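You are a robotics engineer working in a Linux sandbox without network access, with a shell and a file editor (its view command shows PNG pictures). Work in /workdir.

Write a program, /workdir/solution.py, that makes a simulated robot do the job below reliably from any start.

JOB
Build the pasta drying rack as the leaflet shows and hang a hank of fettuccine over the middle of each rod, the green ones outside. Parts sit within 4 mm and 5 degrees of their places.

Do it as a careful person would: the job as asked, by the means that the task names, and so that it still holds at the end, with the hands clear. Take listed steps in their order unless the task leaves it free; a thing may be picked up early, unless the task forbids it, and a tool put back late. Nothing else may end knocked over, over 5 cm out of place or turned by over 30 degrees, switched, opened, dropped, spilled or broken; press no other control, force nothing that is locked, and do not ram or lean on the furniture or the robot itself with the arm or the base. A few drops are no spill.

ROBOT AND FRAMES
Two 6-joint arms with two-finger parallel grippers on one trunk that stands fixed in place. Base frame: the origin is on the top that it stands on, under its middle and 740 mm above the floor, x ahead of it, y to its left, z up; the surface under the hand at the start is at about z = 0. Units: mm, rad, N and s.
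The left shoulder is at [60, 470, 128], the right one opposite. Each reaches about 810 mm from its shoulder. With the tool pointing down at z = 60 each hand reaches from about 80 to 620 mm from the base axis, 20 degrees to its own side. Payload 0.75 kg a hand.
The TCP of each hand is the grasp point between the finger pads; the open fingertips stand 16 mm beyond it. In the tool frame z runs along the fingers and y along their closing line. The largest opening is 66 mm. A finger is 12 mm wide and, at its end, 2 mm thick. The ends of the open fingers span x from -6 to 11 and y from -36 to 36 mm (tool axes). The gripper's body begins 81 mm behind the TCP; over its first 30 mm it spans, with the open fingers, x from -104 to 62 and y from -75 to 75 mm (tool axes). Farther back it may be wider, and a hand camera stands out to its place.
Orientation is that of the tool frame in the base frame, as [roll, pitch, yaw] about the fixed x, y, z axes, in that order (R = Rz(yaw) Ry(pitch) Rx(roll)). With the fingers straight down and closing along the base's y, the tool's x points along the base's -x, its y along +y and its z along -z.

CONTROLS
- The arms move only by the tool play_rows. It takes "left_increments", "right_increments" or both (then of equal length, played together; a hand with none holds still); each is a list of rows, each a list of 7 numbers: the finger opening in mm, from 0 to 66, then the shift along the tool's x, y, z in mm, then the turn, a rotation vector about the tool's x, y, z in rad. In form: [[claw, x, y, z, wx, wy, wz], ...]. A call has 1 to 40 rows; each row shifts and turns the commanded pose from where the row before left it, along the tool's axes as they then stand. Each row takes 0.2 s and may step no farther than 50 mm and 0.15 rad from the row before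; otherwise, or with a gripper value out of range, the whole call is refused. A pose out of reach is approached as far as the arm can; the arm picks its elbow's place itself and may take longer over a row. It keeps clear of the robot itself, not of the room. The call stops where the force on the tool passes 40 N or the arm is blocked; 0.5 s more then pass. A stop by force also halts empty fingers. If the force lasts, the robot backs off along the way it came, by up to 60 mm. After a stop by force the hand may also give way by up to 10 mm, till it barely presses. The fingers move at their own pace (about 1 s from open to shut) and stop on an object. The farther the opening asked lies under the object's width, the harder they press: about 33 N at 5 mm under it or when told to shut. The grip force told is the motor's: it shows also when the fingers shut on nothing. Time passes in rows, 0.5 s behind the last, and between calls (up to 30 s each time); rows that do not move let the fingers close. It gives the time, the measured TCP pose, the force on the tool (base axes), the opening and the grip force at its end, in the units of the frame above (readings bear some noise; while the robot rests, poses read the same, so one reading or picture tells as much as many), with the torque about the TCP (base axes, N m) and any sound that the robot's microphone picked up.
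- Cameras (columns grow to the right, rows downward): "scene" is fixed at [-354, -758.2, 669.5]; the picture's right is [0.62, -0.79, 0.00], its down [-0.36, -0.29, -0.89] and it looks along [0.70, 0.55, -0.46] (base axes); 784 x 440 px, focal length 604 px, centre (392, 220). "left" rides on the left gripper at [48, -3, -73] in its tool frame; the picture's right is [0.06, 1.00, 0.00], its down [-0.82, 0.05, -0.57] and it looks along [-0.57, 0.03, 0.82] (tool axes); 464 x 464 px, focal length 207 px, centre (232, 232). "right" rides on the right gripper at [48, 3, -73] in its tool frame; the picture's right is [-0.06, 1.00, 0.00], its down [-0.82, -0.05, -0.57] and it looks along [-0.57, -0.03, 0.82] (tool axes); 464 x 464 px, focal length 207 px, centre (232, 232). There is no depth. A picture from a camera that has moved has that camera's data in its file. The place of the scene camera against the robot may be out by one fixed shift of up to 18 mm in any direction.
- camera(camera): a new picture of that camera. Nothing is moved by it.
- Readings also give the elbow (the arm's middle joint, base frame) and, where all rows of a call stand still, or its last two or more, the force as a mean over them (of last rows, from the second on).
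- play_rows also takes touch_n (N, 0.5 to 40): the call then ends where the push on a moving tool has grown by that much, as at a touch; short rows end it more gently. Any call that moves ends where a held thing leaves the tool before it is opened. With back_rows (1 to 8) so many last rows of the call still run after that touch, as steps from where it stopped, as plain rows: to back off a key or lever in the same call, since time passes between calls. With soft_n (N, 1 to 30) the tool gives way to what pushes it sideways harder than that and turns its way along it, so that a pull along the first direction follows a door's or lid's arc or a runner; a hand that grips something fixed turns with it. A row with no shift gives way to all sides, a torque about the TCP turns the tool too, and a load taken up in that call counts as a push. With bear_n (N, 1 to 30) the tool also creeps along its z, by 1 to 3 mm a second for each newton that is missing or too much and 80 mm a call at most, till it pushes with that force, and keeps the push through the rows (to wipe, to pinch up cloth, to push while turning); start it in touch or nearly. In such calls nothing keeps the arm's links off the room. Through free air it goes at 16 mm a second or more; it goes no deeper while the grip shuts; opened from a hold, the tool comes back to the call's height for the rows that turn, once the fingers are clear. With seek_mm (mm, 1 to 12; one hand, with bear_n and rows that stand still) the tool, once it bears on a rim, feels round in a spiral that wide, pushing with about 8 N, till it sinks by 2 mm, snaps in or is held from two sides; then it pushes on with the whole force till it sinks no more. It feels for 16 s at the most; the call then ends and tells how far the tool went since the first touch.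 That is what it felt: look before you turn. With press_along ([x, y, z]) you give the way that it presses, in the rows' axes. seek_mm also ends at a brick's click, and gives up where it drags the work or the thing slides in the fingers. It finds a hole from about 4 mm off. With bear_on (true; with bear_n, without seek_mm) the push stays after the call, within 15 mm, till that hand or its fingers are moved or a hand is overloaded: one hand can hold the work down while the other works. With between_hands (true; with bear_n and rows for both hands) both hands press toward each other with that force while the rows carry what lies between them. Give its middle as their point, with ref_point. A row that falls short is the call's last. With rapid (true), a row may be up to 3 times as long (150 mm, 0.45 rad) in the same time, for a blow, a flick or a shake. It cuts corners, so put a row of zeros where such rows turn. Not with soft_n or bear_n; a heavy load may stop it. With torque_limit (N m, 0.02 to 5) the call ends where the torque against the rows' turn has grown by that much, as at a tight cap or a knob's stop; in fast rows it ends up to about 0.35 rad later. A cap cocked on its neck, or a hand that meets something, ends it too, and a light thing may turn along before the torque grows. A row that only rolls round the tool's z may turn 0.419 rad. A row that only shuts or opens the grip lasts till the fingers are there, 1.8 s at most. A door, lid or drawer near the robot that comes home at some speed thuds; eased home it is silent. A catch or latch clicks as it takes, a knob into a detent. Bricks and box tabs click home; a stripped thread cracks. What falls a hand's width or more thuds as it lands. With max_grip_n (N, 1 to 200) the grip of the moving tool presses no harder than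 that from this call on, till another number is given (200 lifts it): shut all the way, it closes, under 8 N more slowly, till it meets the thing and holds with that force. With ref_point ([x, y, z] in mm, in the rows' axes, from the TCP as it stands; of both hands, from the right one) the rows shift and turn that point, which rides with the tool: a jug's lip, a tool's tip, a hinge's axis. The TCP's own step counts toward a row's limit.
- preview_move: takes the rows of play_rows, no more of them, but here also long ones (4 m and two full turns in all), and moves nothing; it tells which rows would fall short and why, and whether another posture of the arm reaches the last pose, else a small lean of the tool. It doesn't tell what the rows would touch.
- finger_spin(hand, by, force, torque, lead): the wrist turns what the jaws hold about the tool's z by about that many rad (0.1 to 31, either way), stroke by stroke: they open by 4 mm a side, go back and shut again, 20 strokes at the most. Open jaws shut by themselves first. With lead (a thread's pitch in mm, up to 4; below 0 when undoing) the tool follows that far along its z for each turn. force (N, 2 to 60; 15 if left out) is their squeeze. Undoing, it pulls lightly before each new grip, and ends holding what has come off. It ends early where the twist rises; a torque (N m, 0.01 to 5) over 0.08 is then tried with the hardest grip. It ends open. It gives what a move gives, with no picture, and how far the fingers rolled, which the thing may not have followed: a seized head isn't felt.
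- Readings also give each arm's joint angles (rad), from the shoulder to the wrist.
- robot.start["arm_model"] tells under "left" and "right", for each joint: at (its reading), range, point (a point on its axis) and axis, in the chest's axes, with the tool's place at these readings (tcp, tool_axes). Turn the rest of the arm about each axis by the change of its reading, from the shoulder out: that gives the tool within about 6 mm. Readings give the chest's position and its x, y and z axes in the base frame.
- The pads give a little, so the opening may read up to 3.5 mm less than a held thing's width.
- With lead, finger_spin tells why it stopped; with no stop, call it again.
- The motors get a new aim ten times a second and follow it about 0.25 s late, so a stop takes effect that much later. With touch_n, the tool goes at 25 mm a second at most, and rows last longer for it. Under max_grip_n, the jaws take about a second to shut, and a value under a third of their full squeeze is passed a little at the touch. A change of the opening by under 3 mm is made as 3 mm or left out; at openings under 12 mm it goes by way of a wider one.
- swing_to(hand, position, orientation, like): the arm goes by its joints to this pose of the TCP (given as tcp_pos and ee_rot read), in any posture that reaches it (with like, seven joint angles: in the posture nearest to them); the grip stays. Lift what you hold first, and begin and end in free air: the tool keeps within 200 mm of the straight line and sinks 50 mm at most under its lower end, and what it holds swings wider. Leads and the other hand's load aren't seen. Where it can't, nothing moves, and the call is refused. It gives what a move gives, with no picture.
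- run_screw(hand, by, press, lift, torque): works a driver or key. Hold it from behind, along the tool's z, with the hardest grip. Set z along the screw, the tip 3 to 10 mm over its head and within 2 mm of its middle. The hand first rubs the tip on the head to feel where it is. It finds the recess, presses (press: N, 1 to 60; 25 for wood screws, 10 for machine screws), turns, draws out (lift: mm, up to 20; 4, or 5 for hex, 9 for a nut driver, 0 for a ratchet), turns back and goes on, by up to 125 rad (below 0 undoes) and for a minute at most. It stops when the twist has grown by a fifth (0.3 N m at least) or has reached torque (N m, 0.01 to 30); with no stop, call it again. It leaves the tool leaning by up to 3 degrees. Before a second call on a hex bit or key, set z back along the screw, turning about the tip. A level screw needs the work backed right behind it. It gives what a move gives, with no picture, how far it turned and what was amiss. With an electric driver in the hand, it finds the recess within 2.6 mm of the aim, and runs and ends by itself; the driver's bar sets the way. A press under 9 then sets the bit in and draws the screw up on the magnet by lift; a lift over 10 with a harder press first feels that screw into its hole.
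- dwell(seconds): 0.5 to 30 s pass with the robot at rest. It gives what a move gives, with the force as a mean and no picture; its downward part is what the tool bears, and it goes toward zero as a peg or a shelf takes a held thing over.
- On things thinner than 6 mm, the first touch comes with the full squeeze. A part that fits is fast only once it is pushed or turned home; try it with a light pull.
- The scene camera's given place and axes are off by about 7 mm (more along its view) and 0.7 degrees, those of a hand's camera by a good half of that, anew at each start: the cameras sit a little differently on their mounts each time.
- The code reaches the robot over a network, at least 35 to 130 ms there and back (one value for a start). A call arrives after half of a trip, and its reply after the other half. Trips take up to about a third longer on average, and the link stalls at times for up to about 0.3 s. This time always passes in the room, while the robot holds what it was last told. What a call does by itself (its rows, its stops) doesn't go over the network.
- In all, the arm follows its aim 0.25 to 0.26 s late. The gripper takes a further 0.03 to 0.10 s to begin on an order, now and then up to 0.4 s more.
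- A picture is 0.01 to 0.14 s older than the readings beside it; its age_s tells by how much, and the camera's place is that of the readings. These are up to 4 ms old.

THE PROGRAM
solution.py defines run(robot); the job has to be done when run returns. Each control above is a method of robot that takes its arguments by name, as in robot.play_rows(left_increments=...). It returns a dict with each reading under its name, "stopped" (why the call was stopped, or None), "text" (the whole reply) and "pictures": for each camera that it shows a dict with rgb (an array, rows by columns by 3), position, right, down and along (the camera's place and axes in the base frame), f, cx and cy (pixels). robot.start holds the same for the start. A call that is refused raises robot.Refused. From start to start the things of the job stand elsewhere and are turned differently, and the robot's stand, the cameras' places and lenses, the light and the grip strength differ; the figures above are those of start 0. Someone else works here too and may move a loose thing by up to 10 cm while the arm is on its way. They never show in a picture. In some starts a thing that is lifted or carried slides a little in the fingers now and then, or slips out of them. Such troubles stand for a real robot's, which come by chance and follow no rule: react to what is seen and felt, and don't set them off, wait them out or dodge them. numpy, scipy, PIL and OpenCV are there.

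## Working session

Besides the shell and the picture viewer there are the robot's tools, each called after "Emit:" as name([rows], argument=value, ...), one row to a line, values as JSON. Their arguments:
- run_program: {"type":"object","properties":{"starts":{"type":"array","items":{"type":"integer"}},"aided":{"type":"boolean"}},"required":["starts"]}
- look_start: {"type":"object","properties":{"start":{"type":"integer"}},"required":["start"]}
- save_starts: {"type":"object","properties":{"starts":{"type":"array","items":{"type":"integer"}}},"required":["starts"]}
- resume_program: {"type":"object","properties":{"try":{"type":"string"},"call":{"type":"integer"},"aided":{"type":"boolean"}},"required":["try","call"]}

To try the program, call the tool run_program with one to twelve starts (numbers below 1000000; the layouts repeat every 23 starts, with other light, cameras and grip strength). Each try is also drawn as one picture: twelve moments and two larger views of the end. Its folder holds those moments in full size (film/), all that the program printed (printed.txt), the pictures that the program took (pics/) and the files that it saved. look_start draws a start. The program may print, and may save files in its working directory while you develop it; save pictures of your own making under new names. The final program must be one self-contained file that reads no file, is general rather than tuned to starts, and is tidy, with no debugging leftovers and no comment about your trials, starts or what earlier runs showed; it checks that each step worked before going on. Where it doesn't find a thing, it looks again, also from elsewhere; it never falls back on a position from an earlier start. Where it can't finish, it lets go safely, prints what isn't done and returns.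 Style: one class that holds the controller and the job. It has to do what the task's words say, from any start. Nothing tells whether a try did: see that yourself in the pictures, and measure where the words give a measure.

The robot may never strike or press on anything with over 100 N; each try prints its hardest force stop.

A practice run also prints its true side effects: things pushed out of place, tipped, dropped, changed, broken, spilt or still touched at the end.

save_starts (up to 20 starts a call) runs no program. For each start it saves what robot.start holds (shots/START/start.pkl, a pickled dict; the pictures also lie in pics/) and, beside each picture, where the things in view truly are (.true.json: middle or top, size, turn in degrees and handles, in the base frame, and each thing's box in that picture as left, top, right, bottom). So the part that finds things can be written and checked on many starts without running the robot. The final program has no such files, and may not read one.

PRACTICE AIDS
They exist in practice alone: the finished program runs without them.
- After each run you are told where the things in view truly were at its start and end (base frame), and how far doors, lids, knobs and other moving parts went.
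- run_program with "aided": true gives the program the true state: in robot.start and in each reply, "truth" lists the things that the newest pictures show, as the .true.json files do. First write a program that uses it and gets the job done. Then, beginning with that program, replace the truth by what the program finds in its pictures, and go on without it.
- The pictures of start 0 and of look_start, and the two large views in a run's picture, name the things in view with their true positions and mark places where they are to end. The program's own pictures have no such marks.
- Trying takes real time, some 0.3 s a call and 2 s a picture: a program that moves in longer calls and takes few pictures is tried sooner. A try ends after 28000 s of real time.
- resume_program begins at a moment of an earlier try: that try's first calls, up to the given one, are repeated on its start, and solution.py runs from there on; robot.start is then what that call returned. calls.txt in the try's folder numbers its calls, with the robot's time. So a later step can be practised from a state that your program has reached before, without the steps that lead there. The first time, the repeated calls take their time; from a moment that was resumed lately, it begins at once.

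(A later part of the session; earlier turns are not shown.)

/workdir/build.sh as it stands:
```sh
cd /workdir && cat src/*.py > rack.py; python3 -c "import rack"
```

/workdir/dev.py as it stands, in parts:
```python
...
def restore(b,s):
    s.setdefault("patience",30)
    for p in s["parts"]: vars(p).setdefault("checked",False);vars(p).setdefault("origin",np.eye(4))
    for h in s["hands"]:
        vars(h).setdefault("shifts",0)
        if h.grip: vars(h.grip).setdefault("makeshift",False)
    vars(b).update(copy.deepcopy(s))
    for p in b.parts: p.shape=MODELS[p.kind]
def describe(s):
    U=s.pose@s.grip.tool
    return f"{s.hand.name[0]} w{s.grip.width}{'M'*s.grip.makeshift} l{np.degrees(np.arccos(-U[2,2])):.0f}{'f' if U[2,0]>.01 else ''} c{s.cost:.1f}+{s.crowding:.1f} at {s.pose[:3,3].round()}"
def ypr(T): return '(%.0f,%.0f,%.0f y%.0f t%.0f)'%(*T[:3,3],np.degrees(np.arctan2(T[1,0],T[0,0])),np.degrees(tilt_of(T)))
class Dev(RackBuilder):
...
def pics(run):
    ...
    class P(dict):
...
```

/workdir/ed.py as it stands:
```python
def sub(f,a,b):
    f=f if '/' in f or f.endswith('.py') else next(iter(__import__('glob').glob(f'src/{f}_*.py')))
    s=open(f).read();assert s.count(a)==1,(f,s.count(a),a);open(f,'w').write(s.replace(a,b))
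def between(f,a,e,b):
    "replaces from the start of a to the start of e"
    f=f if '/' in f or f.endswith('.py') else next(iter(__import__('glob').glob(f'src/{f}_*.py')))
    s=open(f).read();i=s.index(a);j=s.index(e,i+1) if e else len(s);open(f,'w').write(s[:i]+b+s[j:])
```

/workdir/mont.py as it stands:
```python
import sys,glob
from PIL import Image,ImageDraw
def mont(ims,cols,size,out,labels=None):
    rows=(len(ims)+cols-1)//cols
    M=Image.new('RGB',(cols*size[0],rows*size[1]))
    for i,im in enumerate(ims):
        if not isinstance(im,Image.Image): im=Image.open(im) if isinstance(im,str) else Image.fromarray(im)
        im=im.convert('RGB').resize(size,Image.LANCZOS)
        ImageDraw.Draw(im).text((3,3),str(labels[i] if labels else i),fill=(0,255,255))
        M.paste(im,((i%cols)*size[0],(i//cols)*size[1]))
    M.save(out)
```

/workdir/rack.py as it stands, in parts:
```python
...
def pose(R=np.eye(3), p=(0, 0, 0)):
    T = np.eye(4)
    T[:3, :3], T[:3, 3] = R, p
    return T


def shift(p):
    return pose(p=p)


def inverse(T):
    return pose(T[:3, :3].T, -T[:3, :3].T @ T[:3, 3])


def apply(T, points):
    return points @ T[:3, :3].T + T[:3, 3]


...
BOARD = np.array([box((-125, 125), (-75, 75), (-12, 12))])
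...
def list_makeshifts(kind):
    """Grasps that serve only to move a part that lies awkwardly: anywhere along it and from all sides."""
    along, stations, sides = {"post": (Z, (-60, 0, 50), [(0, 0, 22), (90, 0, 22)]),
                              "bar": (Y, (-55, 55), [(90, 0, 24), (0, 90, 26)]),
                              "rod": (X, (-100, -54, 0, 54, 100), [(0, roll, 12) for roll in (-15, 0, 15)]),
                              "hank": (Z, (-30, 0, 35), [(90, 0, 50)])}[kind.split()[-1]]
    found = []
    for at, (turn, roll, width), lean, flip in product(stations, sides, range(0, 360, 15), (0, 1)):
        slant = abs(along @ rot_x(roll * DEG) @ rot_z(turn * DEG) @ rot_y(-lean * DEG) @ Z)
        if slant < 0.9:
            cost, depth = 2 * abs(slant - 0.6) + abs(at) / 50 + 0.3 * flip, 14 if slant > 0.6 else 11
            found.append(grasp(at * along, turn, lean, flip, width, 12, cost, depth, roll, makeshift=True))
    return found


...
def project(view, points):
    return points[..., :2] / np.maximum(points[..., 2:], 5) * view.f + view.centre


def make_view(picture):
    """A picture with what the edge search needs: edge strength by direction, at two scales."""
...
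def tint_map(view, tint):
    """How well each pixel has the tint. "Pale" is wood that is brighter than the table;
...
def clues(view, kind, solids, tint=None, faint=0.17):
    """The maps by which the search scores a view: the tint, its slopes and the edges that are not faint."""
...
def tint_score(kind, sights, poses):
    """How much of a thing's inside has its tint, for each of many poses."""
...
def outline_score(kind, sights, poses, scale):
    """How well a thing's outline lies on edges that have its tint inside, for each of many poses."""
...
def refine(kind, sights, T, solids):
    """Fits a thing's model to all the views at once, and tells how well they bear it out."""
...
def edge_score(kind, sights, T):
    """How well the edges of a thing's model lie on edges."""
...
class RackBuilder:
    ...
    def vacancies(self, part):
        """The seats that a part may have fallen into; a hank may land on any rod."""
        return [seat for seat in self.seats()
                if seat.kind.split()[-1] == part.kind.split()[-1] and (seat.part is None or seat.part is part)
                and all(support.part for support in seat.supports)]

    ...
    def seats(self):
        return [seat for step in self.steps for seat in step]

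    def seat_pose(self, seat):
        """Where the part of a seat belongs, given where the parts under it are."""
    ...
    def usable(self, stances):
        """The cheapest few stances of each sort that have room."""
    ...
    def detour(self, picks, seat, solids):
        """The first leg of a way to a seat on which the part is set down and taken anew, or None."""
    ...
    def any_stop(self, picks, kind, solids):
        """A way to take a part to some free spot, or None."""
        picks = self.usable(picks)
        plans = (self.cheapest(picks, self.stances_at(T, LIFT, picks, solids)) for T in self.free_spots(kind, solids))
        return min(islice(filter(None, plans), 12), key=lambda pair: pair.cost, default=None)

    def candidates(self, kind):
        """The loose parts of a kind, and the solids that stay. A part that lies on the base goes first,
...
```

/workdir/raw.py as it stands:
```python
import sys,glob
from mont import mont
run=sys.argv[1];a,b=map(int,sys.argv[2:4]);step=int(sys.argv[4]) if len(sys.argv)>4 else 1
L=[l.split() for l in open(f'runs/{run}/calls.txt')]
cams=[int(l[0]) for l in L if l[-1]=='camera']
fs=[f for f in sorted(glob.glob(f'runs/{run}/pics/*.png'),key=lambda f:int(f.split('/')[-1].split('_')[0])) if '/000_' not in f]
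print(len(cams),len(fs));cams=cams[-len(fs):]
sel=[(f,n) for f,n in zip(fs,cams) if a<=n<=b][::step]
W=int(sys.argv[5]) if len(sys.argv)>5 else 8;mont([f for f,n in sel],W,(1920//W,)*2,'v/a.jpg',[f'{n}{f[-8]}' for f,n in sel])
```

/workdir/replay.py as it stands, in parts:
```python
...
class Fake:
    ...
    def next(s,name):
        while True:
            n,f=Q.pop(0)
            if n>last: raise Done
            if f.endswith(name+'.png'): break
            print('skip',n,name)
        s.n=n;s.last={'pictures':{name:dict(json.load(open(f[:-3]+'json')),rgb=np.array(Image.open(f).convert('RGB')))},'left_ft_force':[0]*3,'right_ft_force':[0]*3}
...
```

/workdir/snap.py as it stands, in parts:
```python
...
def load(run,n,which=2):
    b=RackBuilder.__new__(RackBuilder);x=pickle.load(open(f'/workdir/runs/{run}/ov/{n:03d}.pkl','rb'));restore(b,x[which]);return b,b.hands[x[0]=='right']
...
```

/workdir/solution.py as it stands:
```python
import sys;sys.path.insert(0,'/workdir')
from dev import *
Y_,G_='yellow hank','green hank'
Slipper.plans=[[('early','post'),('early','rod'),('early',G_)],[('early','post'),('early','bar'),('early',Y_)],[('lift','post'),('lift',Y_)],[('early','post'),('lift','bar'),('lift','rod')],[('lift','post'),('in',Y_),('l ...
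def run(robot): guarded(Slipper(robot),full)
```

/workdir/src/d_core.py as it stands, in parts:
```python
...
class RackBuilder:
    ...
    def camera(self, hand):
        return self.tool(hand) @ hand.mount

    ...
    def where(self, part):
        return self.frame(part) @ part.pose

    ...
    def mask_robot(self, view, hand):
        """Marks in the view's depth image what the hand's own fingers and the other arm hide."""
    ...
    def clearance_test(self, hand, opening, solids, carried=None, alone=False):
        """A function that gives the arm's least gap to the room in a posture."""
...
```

View /workdir/v/a.jpg

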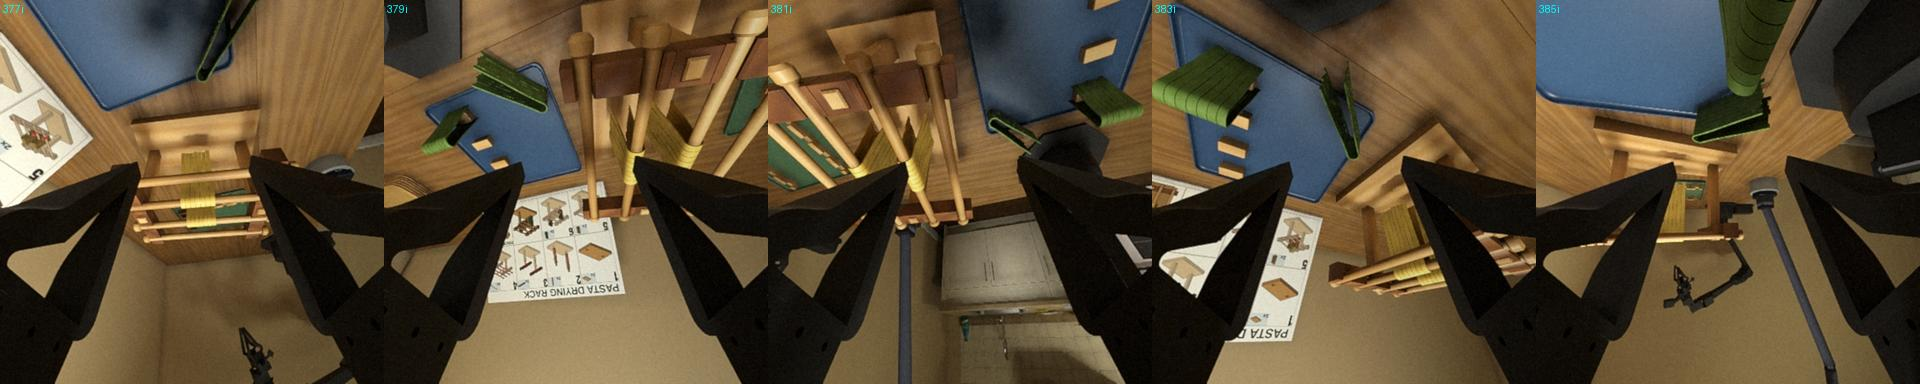

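```bash
cd /workdir && cat > p.py <<'EOF'
from ed import *
sub('b','[(90, 0, 50)])}','[(90, 0, 50), (0, 0, 22)])}')
EOF
python3 p.py && sh build.sh && cat > t.py <<'EOF'
from dev import *
def test(run,n,kind):
    b=Dev.__new__(Dev);restore(b,pickle.load(open(f'runs/{run}/ov/{n:03d}.pkl','rb'))[2]);b.floor=0
    for p in b.parts:
        if p.kind==kind and not p.seat: p.lost=False
    parts,solids=b.candidates(kind);print([ypr(b.where(p)) for p in parts]);seat=next(s for s in b.seats() if s.kind==kind and not s.part)
    picks=b.picks(parts,True);print(len(picks),'reachable');U=b.usable(picks);print(len(U),[describe(u) for u in U[:6]])
    print(sorted(round(b.clearance_test(s.hand,s.grip.opening,s.solids,alone=True)(s.postures[0]),1) for s in picks)[-10:])
    plan=b.detour(picks,seat,solids) or b.any_stop(picks,kind,solids);print(plan and (describe(plan.pick),describe(plan.place)))
test('044_start330',432,'green hank')
test('044_start339',717,'yellow hank')
EOF
python3 t.py; grep -n "yellow\|FAULT\|TROUBLE" runs/044_start339/log.txt | cut -c1-130 | grep -v truth | sed -n 3,62p
```

```text
['(207,-359,34 y1 t97)']
60 reachable
0 []
[np.float64(-3.2), np.float64(-2.8), np.float64(-0.6), np.float64(2.9), np.float64(2.9), np.float64(4.4), np.float64(4.9), np.float64(6.9), np.float64(6.9), np.float64(6.9)]
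None
['(368,-22,37 y157 t117)']
148 reachable
0 []
[np.float64(-17.1), np.float64(-16.9), np.float64(-16.8), np.float64(-16.7), np.float64(-16.7), np.float64(-16.2), np.float64(-15.9), np.float64(-15.7), np.float64(-12.1), np.float64(-11.3)]
None
38:41 FAULT ('lift', 'post')
49:54 TROUBLE the left arm cannot reach its aim
73:85 TROUBLE the rod tray is not where it was
311:381 PICK yellow hank r w22 l15 c0.0+0.1 at [ 292. -404.   58.] t 646.1 cpu 125
325:400 FAULT ('in', 'yellow hank')
326:402 TROUBLE the yellow hank has left the right hand
327:406 FIND yellow hank (317,-80,242 y-55 t15)
331:413   recognise yellow hank 130 False 0.66/0.55 (355,-50,78 y50 t2)
332:413 TROUBLE a yellow hank is not to be seen
333:415 FIND yellow hank (317,-80,242 y-55 t15)
337:422   recognise yellow hank 200 False 0.75/0.62 (246,73,55 y119 t3)
338:422 TROUBLE a yellow hank is not to be seen
339:424 FIND yellow hank (317,-80,242 y-55 t15)
343:431   recognise yellow hank 270 False 0.69/0.87 (326,-72,143 y-54 t0)
344:431 TROUBLE a yellow hank is not to be seen
345:433 FIND yellow hank (317,-80,242 y-55 t15)
349:440   recognise yellow hank 340 False 0.74/0.87 (325,-73,143 y-54 t1)
350:440 TROUBLE a yellow hank is not to be seen
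351:442 PICK yellow hank r w22 l15 c0.0+0.1 at [ 411. -404.   56.] t 801.1 cpu 177
368:464 TROUBLE the yellow hank has left the right hand
369:468 FIND yellow hank (325,-71,155 y-55 t2)
373:475   recognise yellow hank 130 True 0.99/0.75 (337,-62,202 y-53 t19)
376:479   recognise yellow hank 15 True 1.28/0.91 (327,-74,201 y-54 t1)
378:479 PICK yellow hank r w22 l30 c1.0+0.0 at [327. -74. 202.] t 872.9 cpu 204
408:516 PICK yellow hank l w22 l29 c0.1+2.7 at [326. -69. 140.] t 935.0 cpu 210
411:520 TROUBLE the yellow hank is not where it was
412:522 FIND yellow hank (326,-70,141 y-55 t1)
416:529   recognise yellow hank 130 True 1.19/0.89 (328,-91,199 y-54 t2)
419:533   recognise yellow hank 15 True 1.18/0.87 (328,-90,200 y-54 t2)
421:533 PICK yellow hank r w22 l16 c1.6+0.0 at [329. -89. 199.] t 975.8 cpu 235
428:543 TROUBLE the rod is not where it was
440:562 TROUBLE the yellow hank is not seen as it was in the fingers
495:636 PICK yellow hank r w22 l60 c1.6+0.6 at [ 488. -208.   21.] t 1159.4 cpu 263
533:680 TROUBLE the right arm was stopped: stopped in row 6 (right hand): the held thing left the tool; the commanded pose is now 
534:684 FIND yellow hank (301,-95,256 y-55 t18)
538:691   recognise yellow hank 130 True 1.09/0.91 (333,-87,143 y-54 t1)
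541:695   recognise yellow hank 15 True 1.24/0.89 (333,-86,143 y-55 t1)
543:695 TROUBLE there is no yellow hank left to take
544:697 FIND yellow hank (317,-80,242 y-55 t15)
548:704   recognise yellow hank 130 False 0.88/0.68 (372,-22,44 y-146 t87)
549:704 TROUBLE a yellow hank is not to be seen
550:706 FIND yellow hank (317,-80,242 y-55 t15)
554:713   recognise yellow hank 200 True 0.95/0.70 (367,-25,36 y-25 t118)
557:717   recognise yellow hank 15 True 1.27/0.91 (377,-15,38 y-146 t94)
559:717 TROUBLE no grip takes a yellow hank to its place
560:719 FIND yellow hank (378,-15,40 y-146 t94)
564:726   recognise yellow hank 130 True 1.21/0.81 (377,-12,35 y-146 t94)
567:730   recognise yellow hank 15 True 1.28/0.85 (377,-13,36 y-145 t93)
569:730 TROUBLE no grip takes a yellow hank to its place
570:732 FIND yellow hank (378,-12,35 y-146 t94)
574:739   recognise yellow hank 130 True 1.29/0.86 (377,-13,36 y-146 t94)
577:743   recognise yellow hank 15 True 1.38/0.88 (376,-14,38 y-146 t93)
579:743 TROUBLE no grip takes a yellow hank to its place
580:745 FIND yellow hank (377,-13,37 y-146 t93)
584:752   recognise yellow hank 130 True 1.26/0.83 (377,-12,35 y-146 t93)
587:756   recognise yellow hank 15 True 1.37/0.87 (377,-14,37 y-146 t93)
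589:756 TROUBLE no grip takes a yellow hank to its place
590:758 FIND yellow hank (377,-13,37 y-146 t94)
594:765   recognise yellow hank 130 True 1.23/0.81 (377,-12,36 y-147 t94)
597:769   recognise yellow hank 15 True 1.35/0.85 (376,-13,38 y-146 t94)
```

```bash
cd /workdir && python3 raw.py 044_start339 406 442 1 6
```

```text
308 308
```

View /workdir/v/a.jpg

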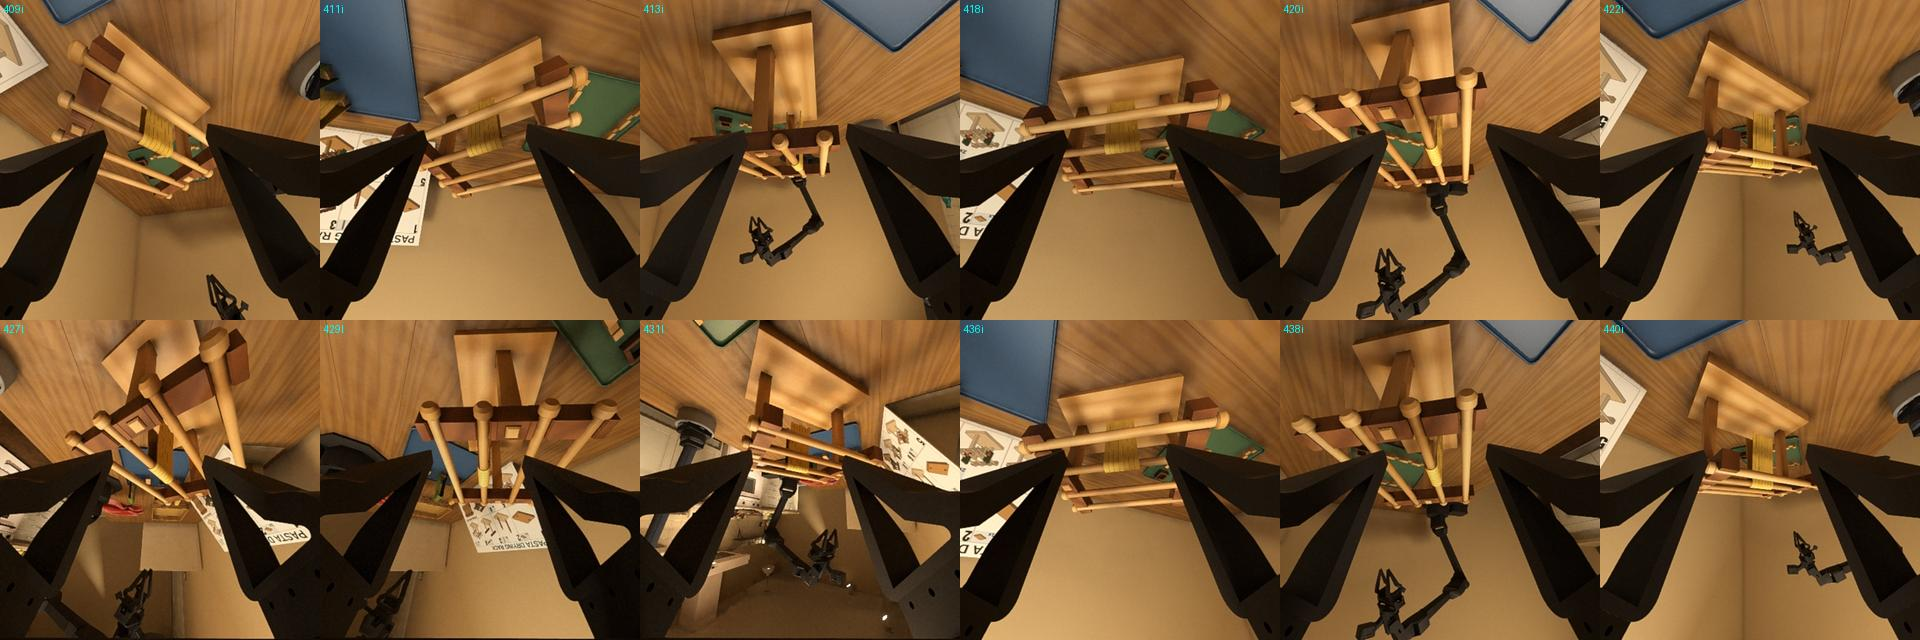

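```bash
cd /workdir && cat > t.py <<'EOF'
from dev import *
run='044_start339';P,_,_=pics(run);ims=[]
for ns in ((409,411,413),(418,420,422),(427,429,431),(436,438,440)):
    views=[]
    for n in ns:
        name,_,s=pickle.load(open(f'runs/{run}/ov/{n:03d}.pkl','rb'));b=Dev.__new__(Dev);restore(b,s);h=b.hands[name=='right']
        v=make_view(P[n]);v.eye=Record(pose=b.camera(h));b.mask_robot(v,h);views.append(v)
    part=next(p for p in b.parts if p.lost and p.kind=='yellow hank');kind=part.kind
    known=[(BOARD if o is b.base else o.shape.boxes,b.where(o)) for o in b.parts if not o.lost]
    S=[clues(v,kind,known) for v in views];ims.append(np.hstack([np.dstack([tint_map(v,'yellow')*255]*3) for v in views]+[v.image[...,::-1] for v in views]))
    for seat in b.vacancies(part):
        T=b.seat_pose(seat);C=[T]+sorted([T@shift(by*X) for by in range(-60,61,4)],key=lambda U:-edge_score(kind,S,U))[:3];o=[]
        for U in C:
            f=refine(kind,S,U,known);o.append('%3.0f q%.2f o%.2f t%.2f'%(apply(inverse(T),f.pose[:3,3])[0],f.quality,outline_score(kind,S,f.pose[None],1)[0],tint_score(kind,S,f.pose[None])[0]))
        print(ns[0],seat.home[1,3],' | '.join(o))
    M=inverse(views[0].eye.pose)@b.seat_pose(b.target);u=project(views[0],apply(M,np.array([[x,0,z] for x in(-15,0,15) for z in(-30,0,20)]))).astype(int)
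    px=views[0].image[u[:,1],u[:,0]];print(px.mean(0),(-np.diff(np.log(px+8),axis=1)).round(2).tolist())
cv2.imwrite('v/a.jpg',cv2.resize(np.vstack(ims[:3]),None,fx=.68,fy=.68))
EOF
python3 t.py
```

```text
409 -30.0  -1 q0.87 o0.17 t0.00 |  -1 q0.87 o0.17 t0.00 |  -1 q0.87 o0.17 t0.00 |  -1 q0.87 o0.17 t0.00
409 30.0  -4 q0.21 o0.00 t0.00 | -56 q0.48 o0.00 t0.00 | -56 q0.42 o0.00 t0.00 | -41 q0.44 o0.01 t0.00
409 -80.0  -4 q0.33 o0.01 t0.00 | -60 q0.43 o0.01 t0.00 | -60 q0.31 o0.00 t0.00 | -42 q0.33 o0.00 t0.00
409 80.0  -3 q0.20 o0.00 t0.00 |  43 q0.32 o0.00 t0.00 |  49 q0.35 o0.03 t0.00 |  59 q0.23 o0.02 t0.00
[160.32 108.17  32.59] [[0.3799999952316284, 1.0499999523162842], [0.3499999940395355, 1.0299999713897705], [0.3700000047683716, 1.0399999618530273], [0.3799999952316284, 1.059999942779541], [0.36000001430511475, 1.100000023841858], [0.3700000047683716, 1.0099999904632568], [0.3799999952316284, 1.0], [0.3700000047683716, 1.0299999713897705], [0.38999998569488525, 1.1399999856948853]]
418 -30.0  -2 q0.86 o0.34 t0.01 |  -2 q0.86 o0.32 t0.01 |  -2 q0.86 o0.34 t0.01 | -53 q0.66 o0.18 t0.02
418 30.0   1 q0.36 o0.12 t0.16 | -56 q0.37 o0.08 t0.12 | -52 q0.48 o0.07 t0.15 | -34 q0.41 o0.08 t0.15
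418 -80.0   1 q0.35 o0.02 t0.00 | -23 q0.40 o0.00 t0.00 | -28 q0.38 o0.01 t0.00 | -36 q0.35 o0.00 t0.00
418 80.0  -0 q0.32 o0.00 t0.00 | -34 q0.22 o-0.00 t0.00 | -34 q0.09 o0.00 t0.00 | -34 q0.20 o-0.00 t0.00
[146.7  102.63  47.72] [[0.27000001072883606, 0.46000000834465027], [0.38999998569488525, 1.0], [0.46000000834465027, 1.0399999618530273], [0.25999999046325684, 0.44999998807907104], [0.3799999952316284, 0.9800000190734863], [0.44999998807907104, 1.1399999856948853], [0.25, 0.44999998807907104], [0.3799999952316284, 0.9599999785423279], [0.4399999976158142, 1.0299999713897705]]
427 -30.0  -2 q0.86 o0.25 t0.01 |  -2 q0.87 o0.24 t0.00 |  -2 q0.86 o0.25 t0.01 |  -2 q0.87 o0.24 t0.00
427 30.0  10 q0.37 o0.08 t0.00 |  46 q0.44 o0.05 t0.00 |  59 q0.32 o0.06 t0.00 |  43 q0.45 o0.01 t0.00
427 -80.0   3 q0.38 o0.00 t0.00 |  48 q0.42 o0.02 t0.01 |  61 q0.32 o0.01 t0.01 |  22 q0.45 o0.10 t0.00
427 80.0  -4 q0.33 o0.00 t0.00 |  34 q0.41 o0.04 t0.00 |  37 q0.35 o0.02 t0.00 |  42 q0.46 o0.06 t0.00
[113.08  61.06  11.52] [[0.46000000834465027, 0.8399999737739563], [0.6200000047683716, 1.2400000095367432], [0.8199999928474426, 1.0], [0.5600000023841858, 1.440000057220459], [0.550000011920929, 1.309999942779541], [0.5600000023841858, 1.3600000143051147], [0.5699999928474426, 1.409999966621399], [0.550000011920929, 1.350000023841858], [0.5600000023841858, 1.350000023841858]]
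436 -30.0  -2 q0.86 o0.38 t0.00 |  -2 q0.86 o0.38 t0.00 |  -2 q0.86 o0.38 t0.00 |  -2 q0.87 o0.38 t0.00
436 30.0   6 q0.36 o0.08 t0.15 | -52 q0.45 o0.09 t0.15 | -54 q0.46 o0.08 t0.15 | -40 q0.44 o0.08 t0.18
436 -80.0   1 q0.40 o0.03 t0.00 | -24 q0.40 o0.01 t0.00 | -33 q0.38 o0.00 t0.00 | -45 q0.41 o0.01 t0.00
436 80.0 -10 q0.12 o0.00 t0.00 | -33 q0.07 o0.00 t0.00 | -34 q0.20 o0.00 t0.00 | -24 q0.42 o0.00 t0.00
[164.25 115.08  51.82] [[0.27000001072883606, 0.5], [0.3799999952316284, 1.059999942779541], [0.44999998807907104, 1.1299999952316284], [0.25999999046325684, 0.47999998927116394], [0.3799999952316284, 1.0099999904632568], [0.4300000071525574, 1.100000023841858], [0.25999999046325684, 0.46000000834465027], [0.4000000059604645, 1.0499999523162842], [0.4099999964237213, 1.0099999904632568]][ WARN:0@9.824] global loadsave.cpp:1063 imwrite_ Unsupported depth image for selected encoder is fallbacked to CV_8U.
```

View /workdir/v/a.jpg

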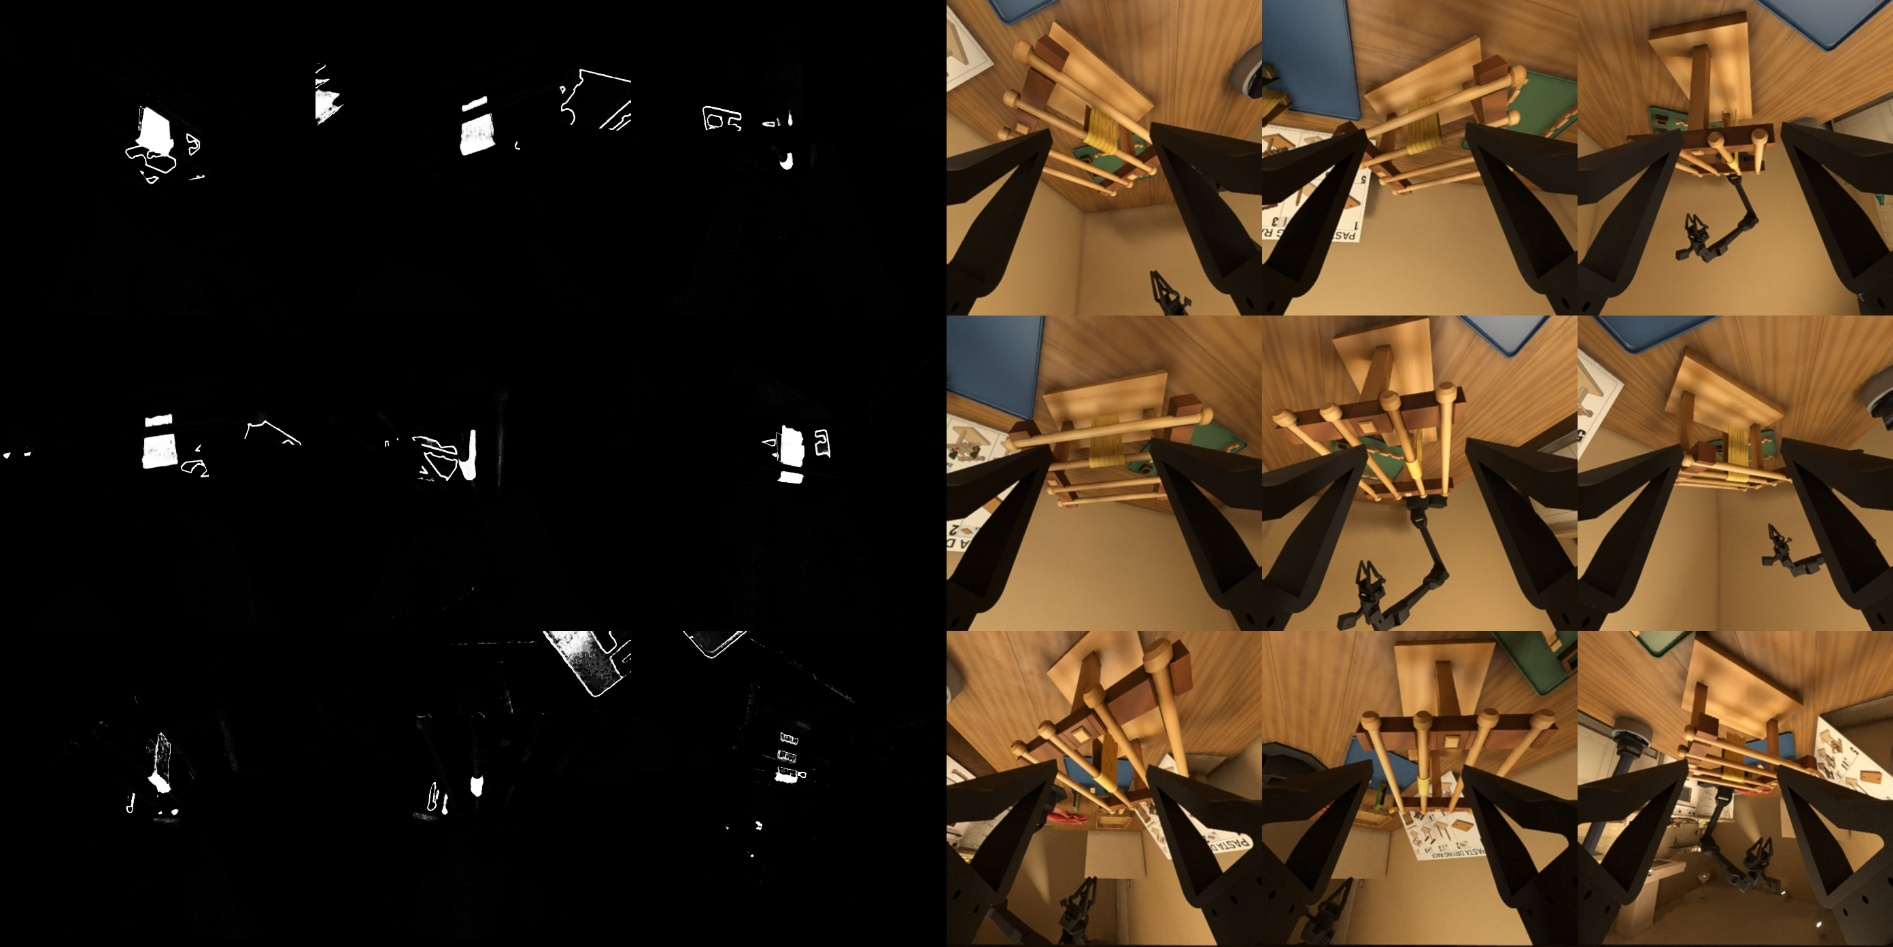

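```bash
cd /workdir && ls && cat build.sh final.sh && wc -l src/*.py && cat t.py
```

```text
__pycache__
bb.py
bench.py
build.sh
cal0.pkl
cal0.py
cal1.pkl
cal1.py
cal2.py
col.pkl
col.py
col2.py
col3.pkl
col3.py
col4.py
counter
crop.py
dev.py
dev_021.py
ds.py
ds0.pkl
ds1.pkl
ds2.py
dsf.pkl
e1.py
e2.py
e3.py
e4.py
e5.py
e6.py
ed.py
endst.py
exp_full021.py
exp_job.py
exp_post.py
ext.py
final.sh
fing.pkl
fing.py
fr.py
fr2.py
gb.py
gb2.py
hb.py
hb0.pkl
hb1.pkl
hb2.py
hk.py
hq.py
ih.py
jd.py
kin.py
kin0.py
lay.py
lay2.py
lb.pkl
lb.py
lb2.py
lb3.py
log2.txt
lq.py
mo.py
mont.py
mv.py
mv2.py
mv3.py
o1.txt
o2.txt
p.py
p1.txt
p120.pkl
p2.txt
pics
plan0.py
rack.py
raw.py
rb.pkl
rb.py
rb.sh
reach.py
replay.py
rf.py
rh.py
rp.py
rp2.py
rpw
runs
rv.py
s1.py
s2.py
s3.py
s4.py
s5.py
s6.py
s7.py
s8.py
shape.py
shots
sim0.py
sl.py
snap.py
solution.py
solution_028.py
solution_036.py
solution_039.py
solution_dev.py
src
src_021
src_027
src_030
src_031
src_032
src_033
src_034
src_037
src_039
st.py
start0
summ.py
t.py
t1.py
t2.py
tb.pkl
tb.py
v
vis0.py
vw.py
cd /workdir && cat src/*.py > rack.py; python3 -c "import rack"
cd /workdir && sh build.sh && { cat rack.py; printf '\n\ndef run(robot):\n    RackBuilder(robot).run()\n'; } > solution.py && python3 -c "import solution"
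   254 src/a_geom.py
   246 src/b_arm.py
   160 src/c_vision.py
   353 src/c_xsearch.py
   520 src/d_core.py
   201 src/e_find.py
   206 src/f_plan.py
   392 src/g_job.py
  2332 total
from dev import *
run='044_start339';P,_,_=pics(run);ims=[]
for ns in ((409,411,413),(418,420,422),(427,429,431),(436,438,440)):
    views=[]
    for n in ns:
        name,_,s=pickle.load(open(f'runs/{run}/ov/{n:03d}.pkl','rb'));b=Dev.__new__(Dev);restore(b,s);h=b.hands[name=='right']
        v=make_view(P[n]);v.eye=Record(pose=b.camera(h));b.mask_robot(v,h);views.append(v)
    part=next(p for p in b.parts if p.lost and p.kind=='yellow hank');kind=part.kind
    known=[(BOARD if o is b.base else o.shape.boxes,b.where(o)) for o in b.parts if not o.lost]
    S=[clues(v,kind,known) for v in views];ims.append(np.hstack([np.dstack([tint_map(v,'yellow')*255]*3) for v in views]+[v.image[...,::-1] for v in views]))
    for seat in b.vacancies(part):
        T=b.seat_pose(seat);C=[T]+sorted([T@shift(by*X) for by in range(-60,61,4)],key=lambda U:-edge_score(kind,S,U))[:3];o=[]
        for U in C:
            f=refine(kind,S,U,known);o.append('%3.0f q%.2f o%.2f t%.2f'%(apply(inverse(T),f.pose[:3,3])[0],f.quality,outline_score(kind,S,f.pose[None],1)[0],tint_score(kind,S,f.pose[None])[0]))
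        print(ns[0],seat.home[1,3],' | '.join(o))
    M=inverse(views[0].eye.pose)@b.seat_pose(b.target);u=project(views[0],apply(M,np.array([[x,0,z] for x in(-15,0,15) for z in(-30,0,20)]))).astype(int)
    px=views[0].image[u[:,1],u[:,0]];print(px.mean(0),(-np.diff(np.log(px+8),axis=1)).round(2).tolist())
cv2.imwrite('v/a.jpg',cv2.resize(np.vstack(ims[:3]),None,fx=.68,fy=.68))
```

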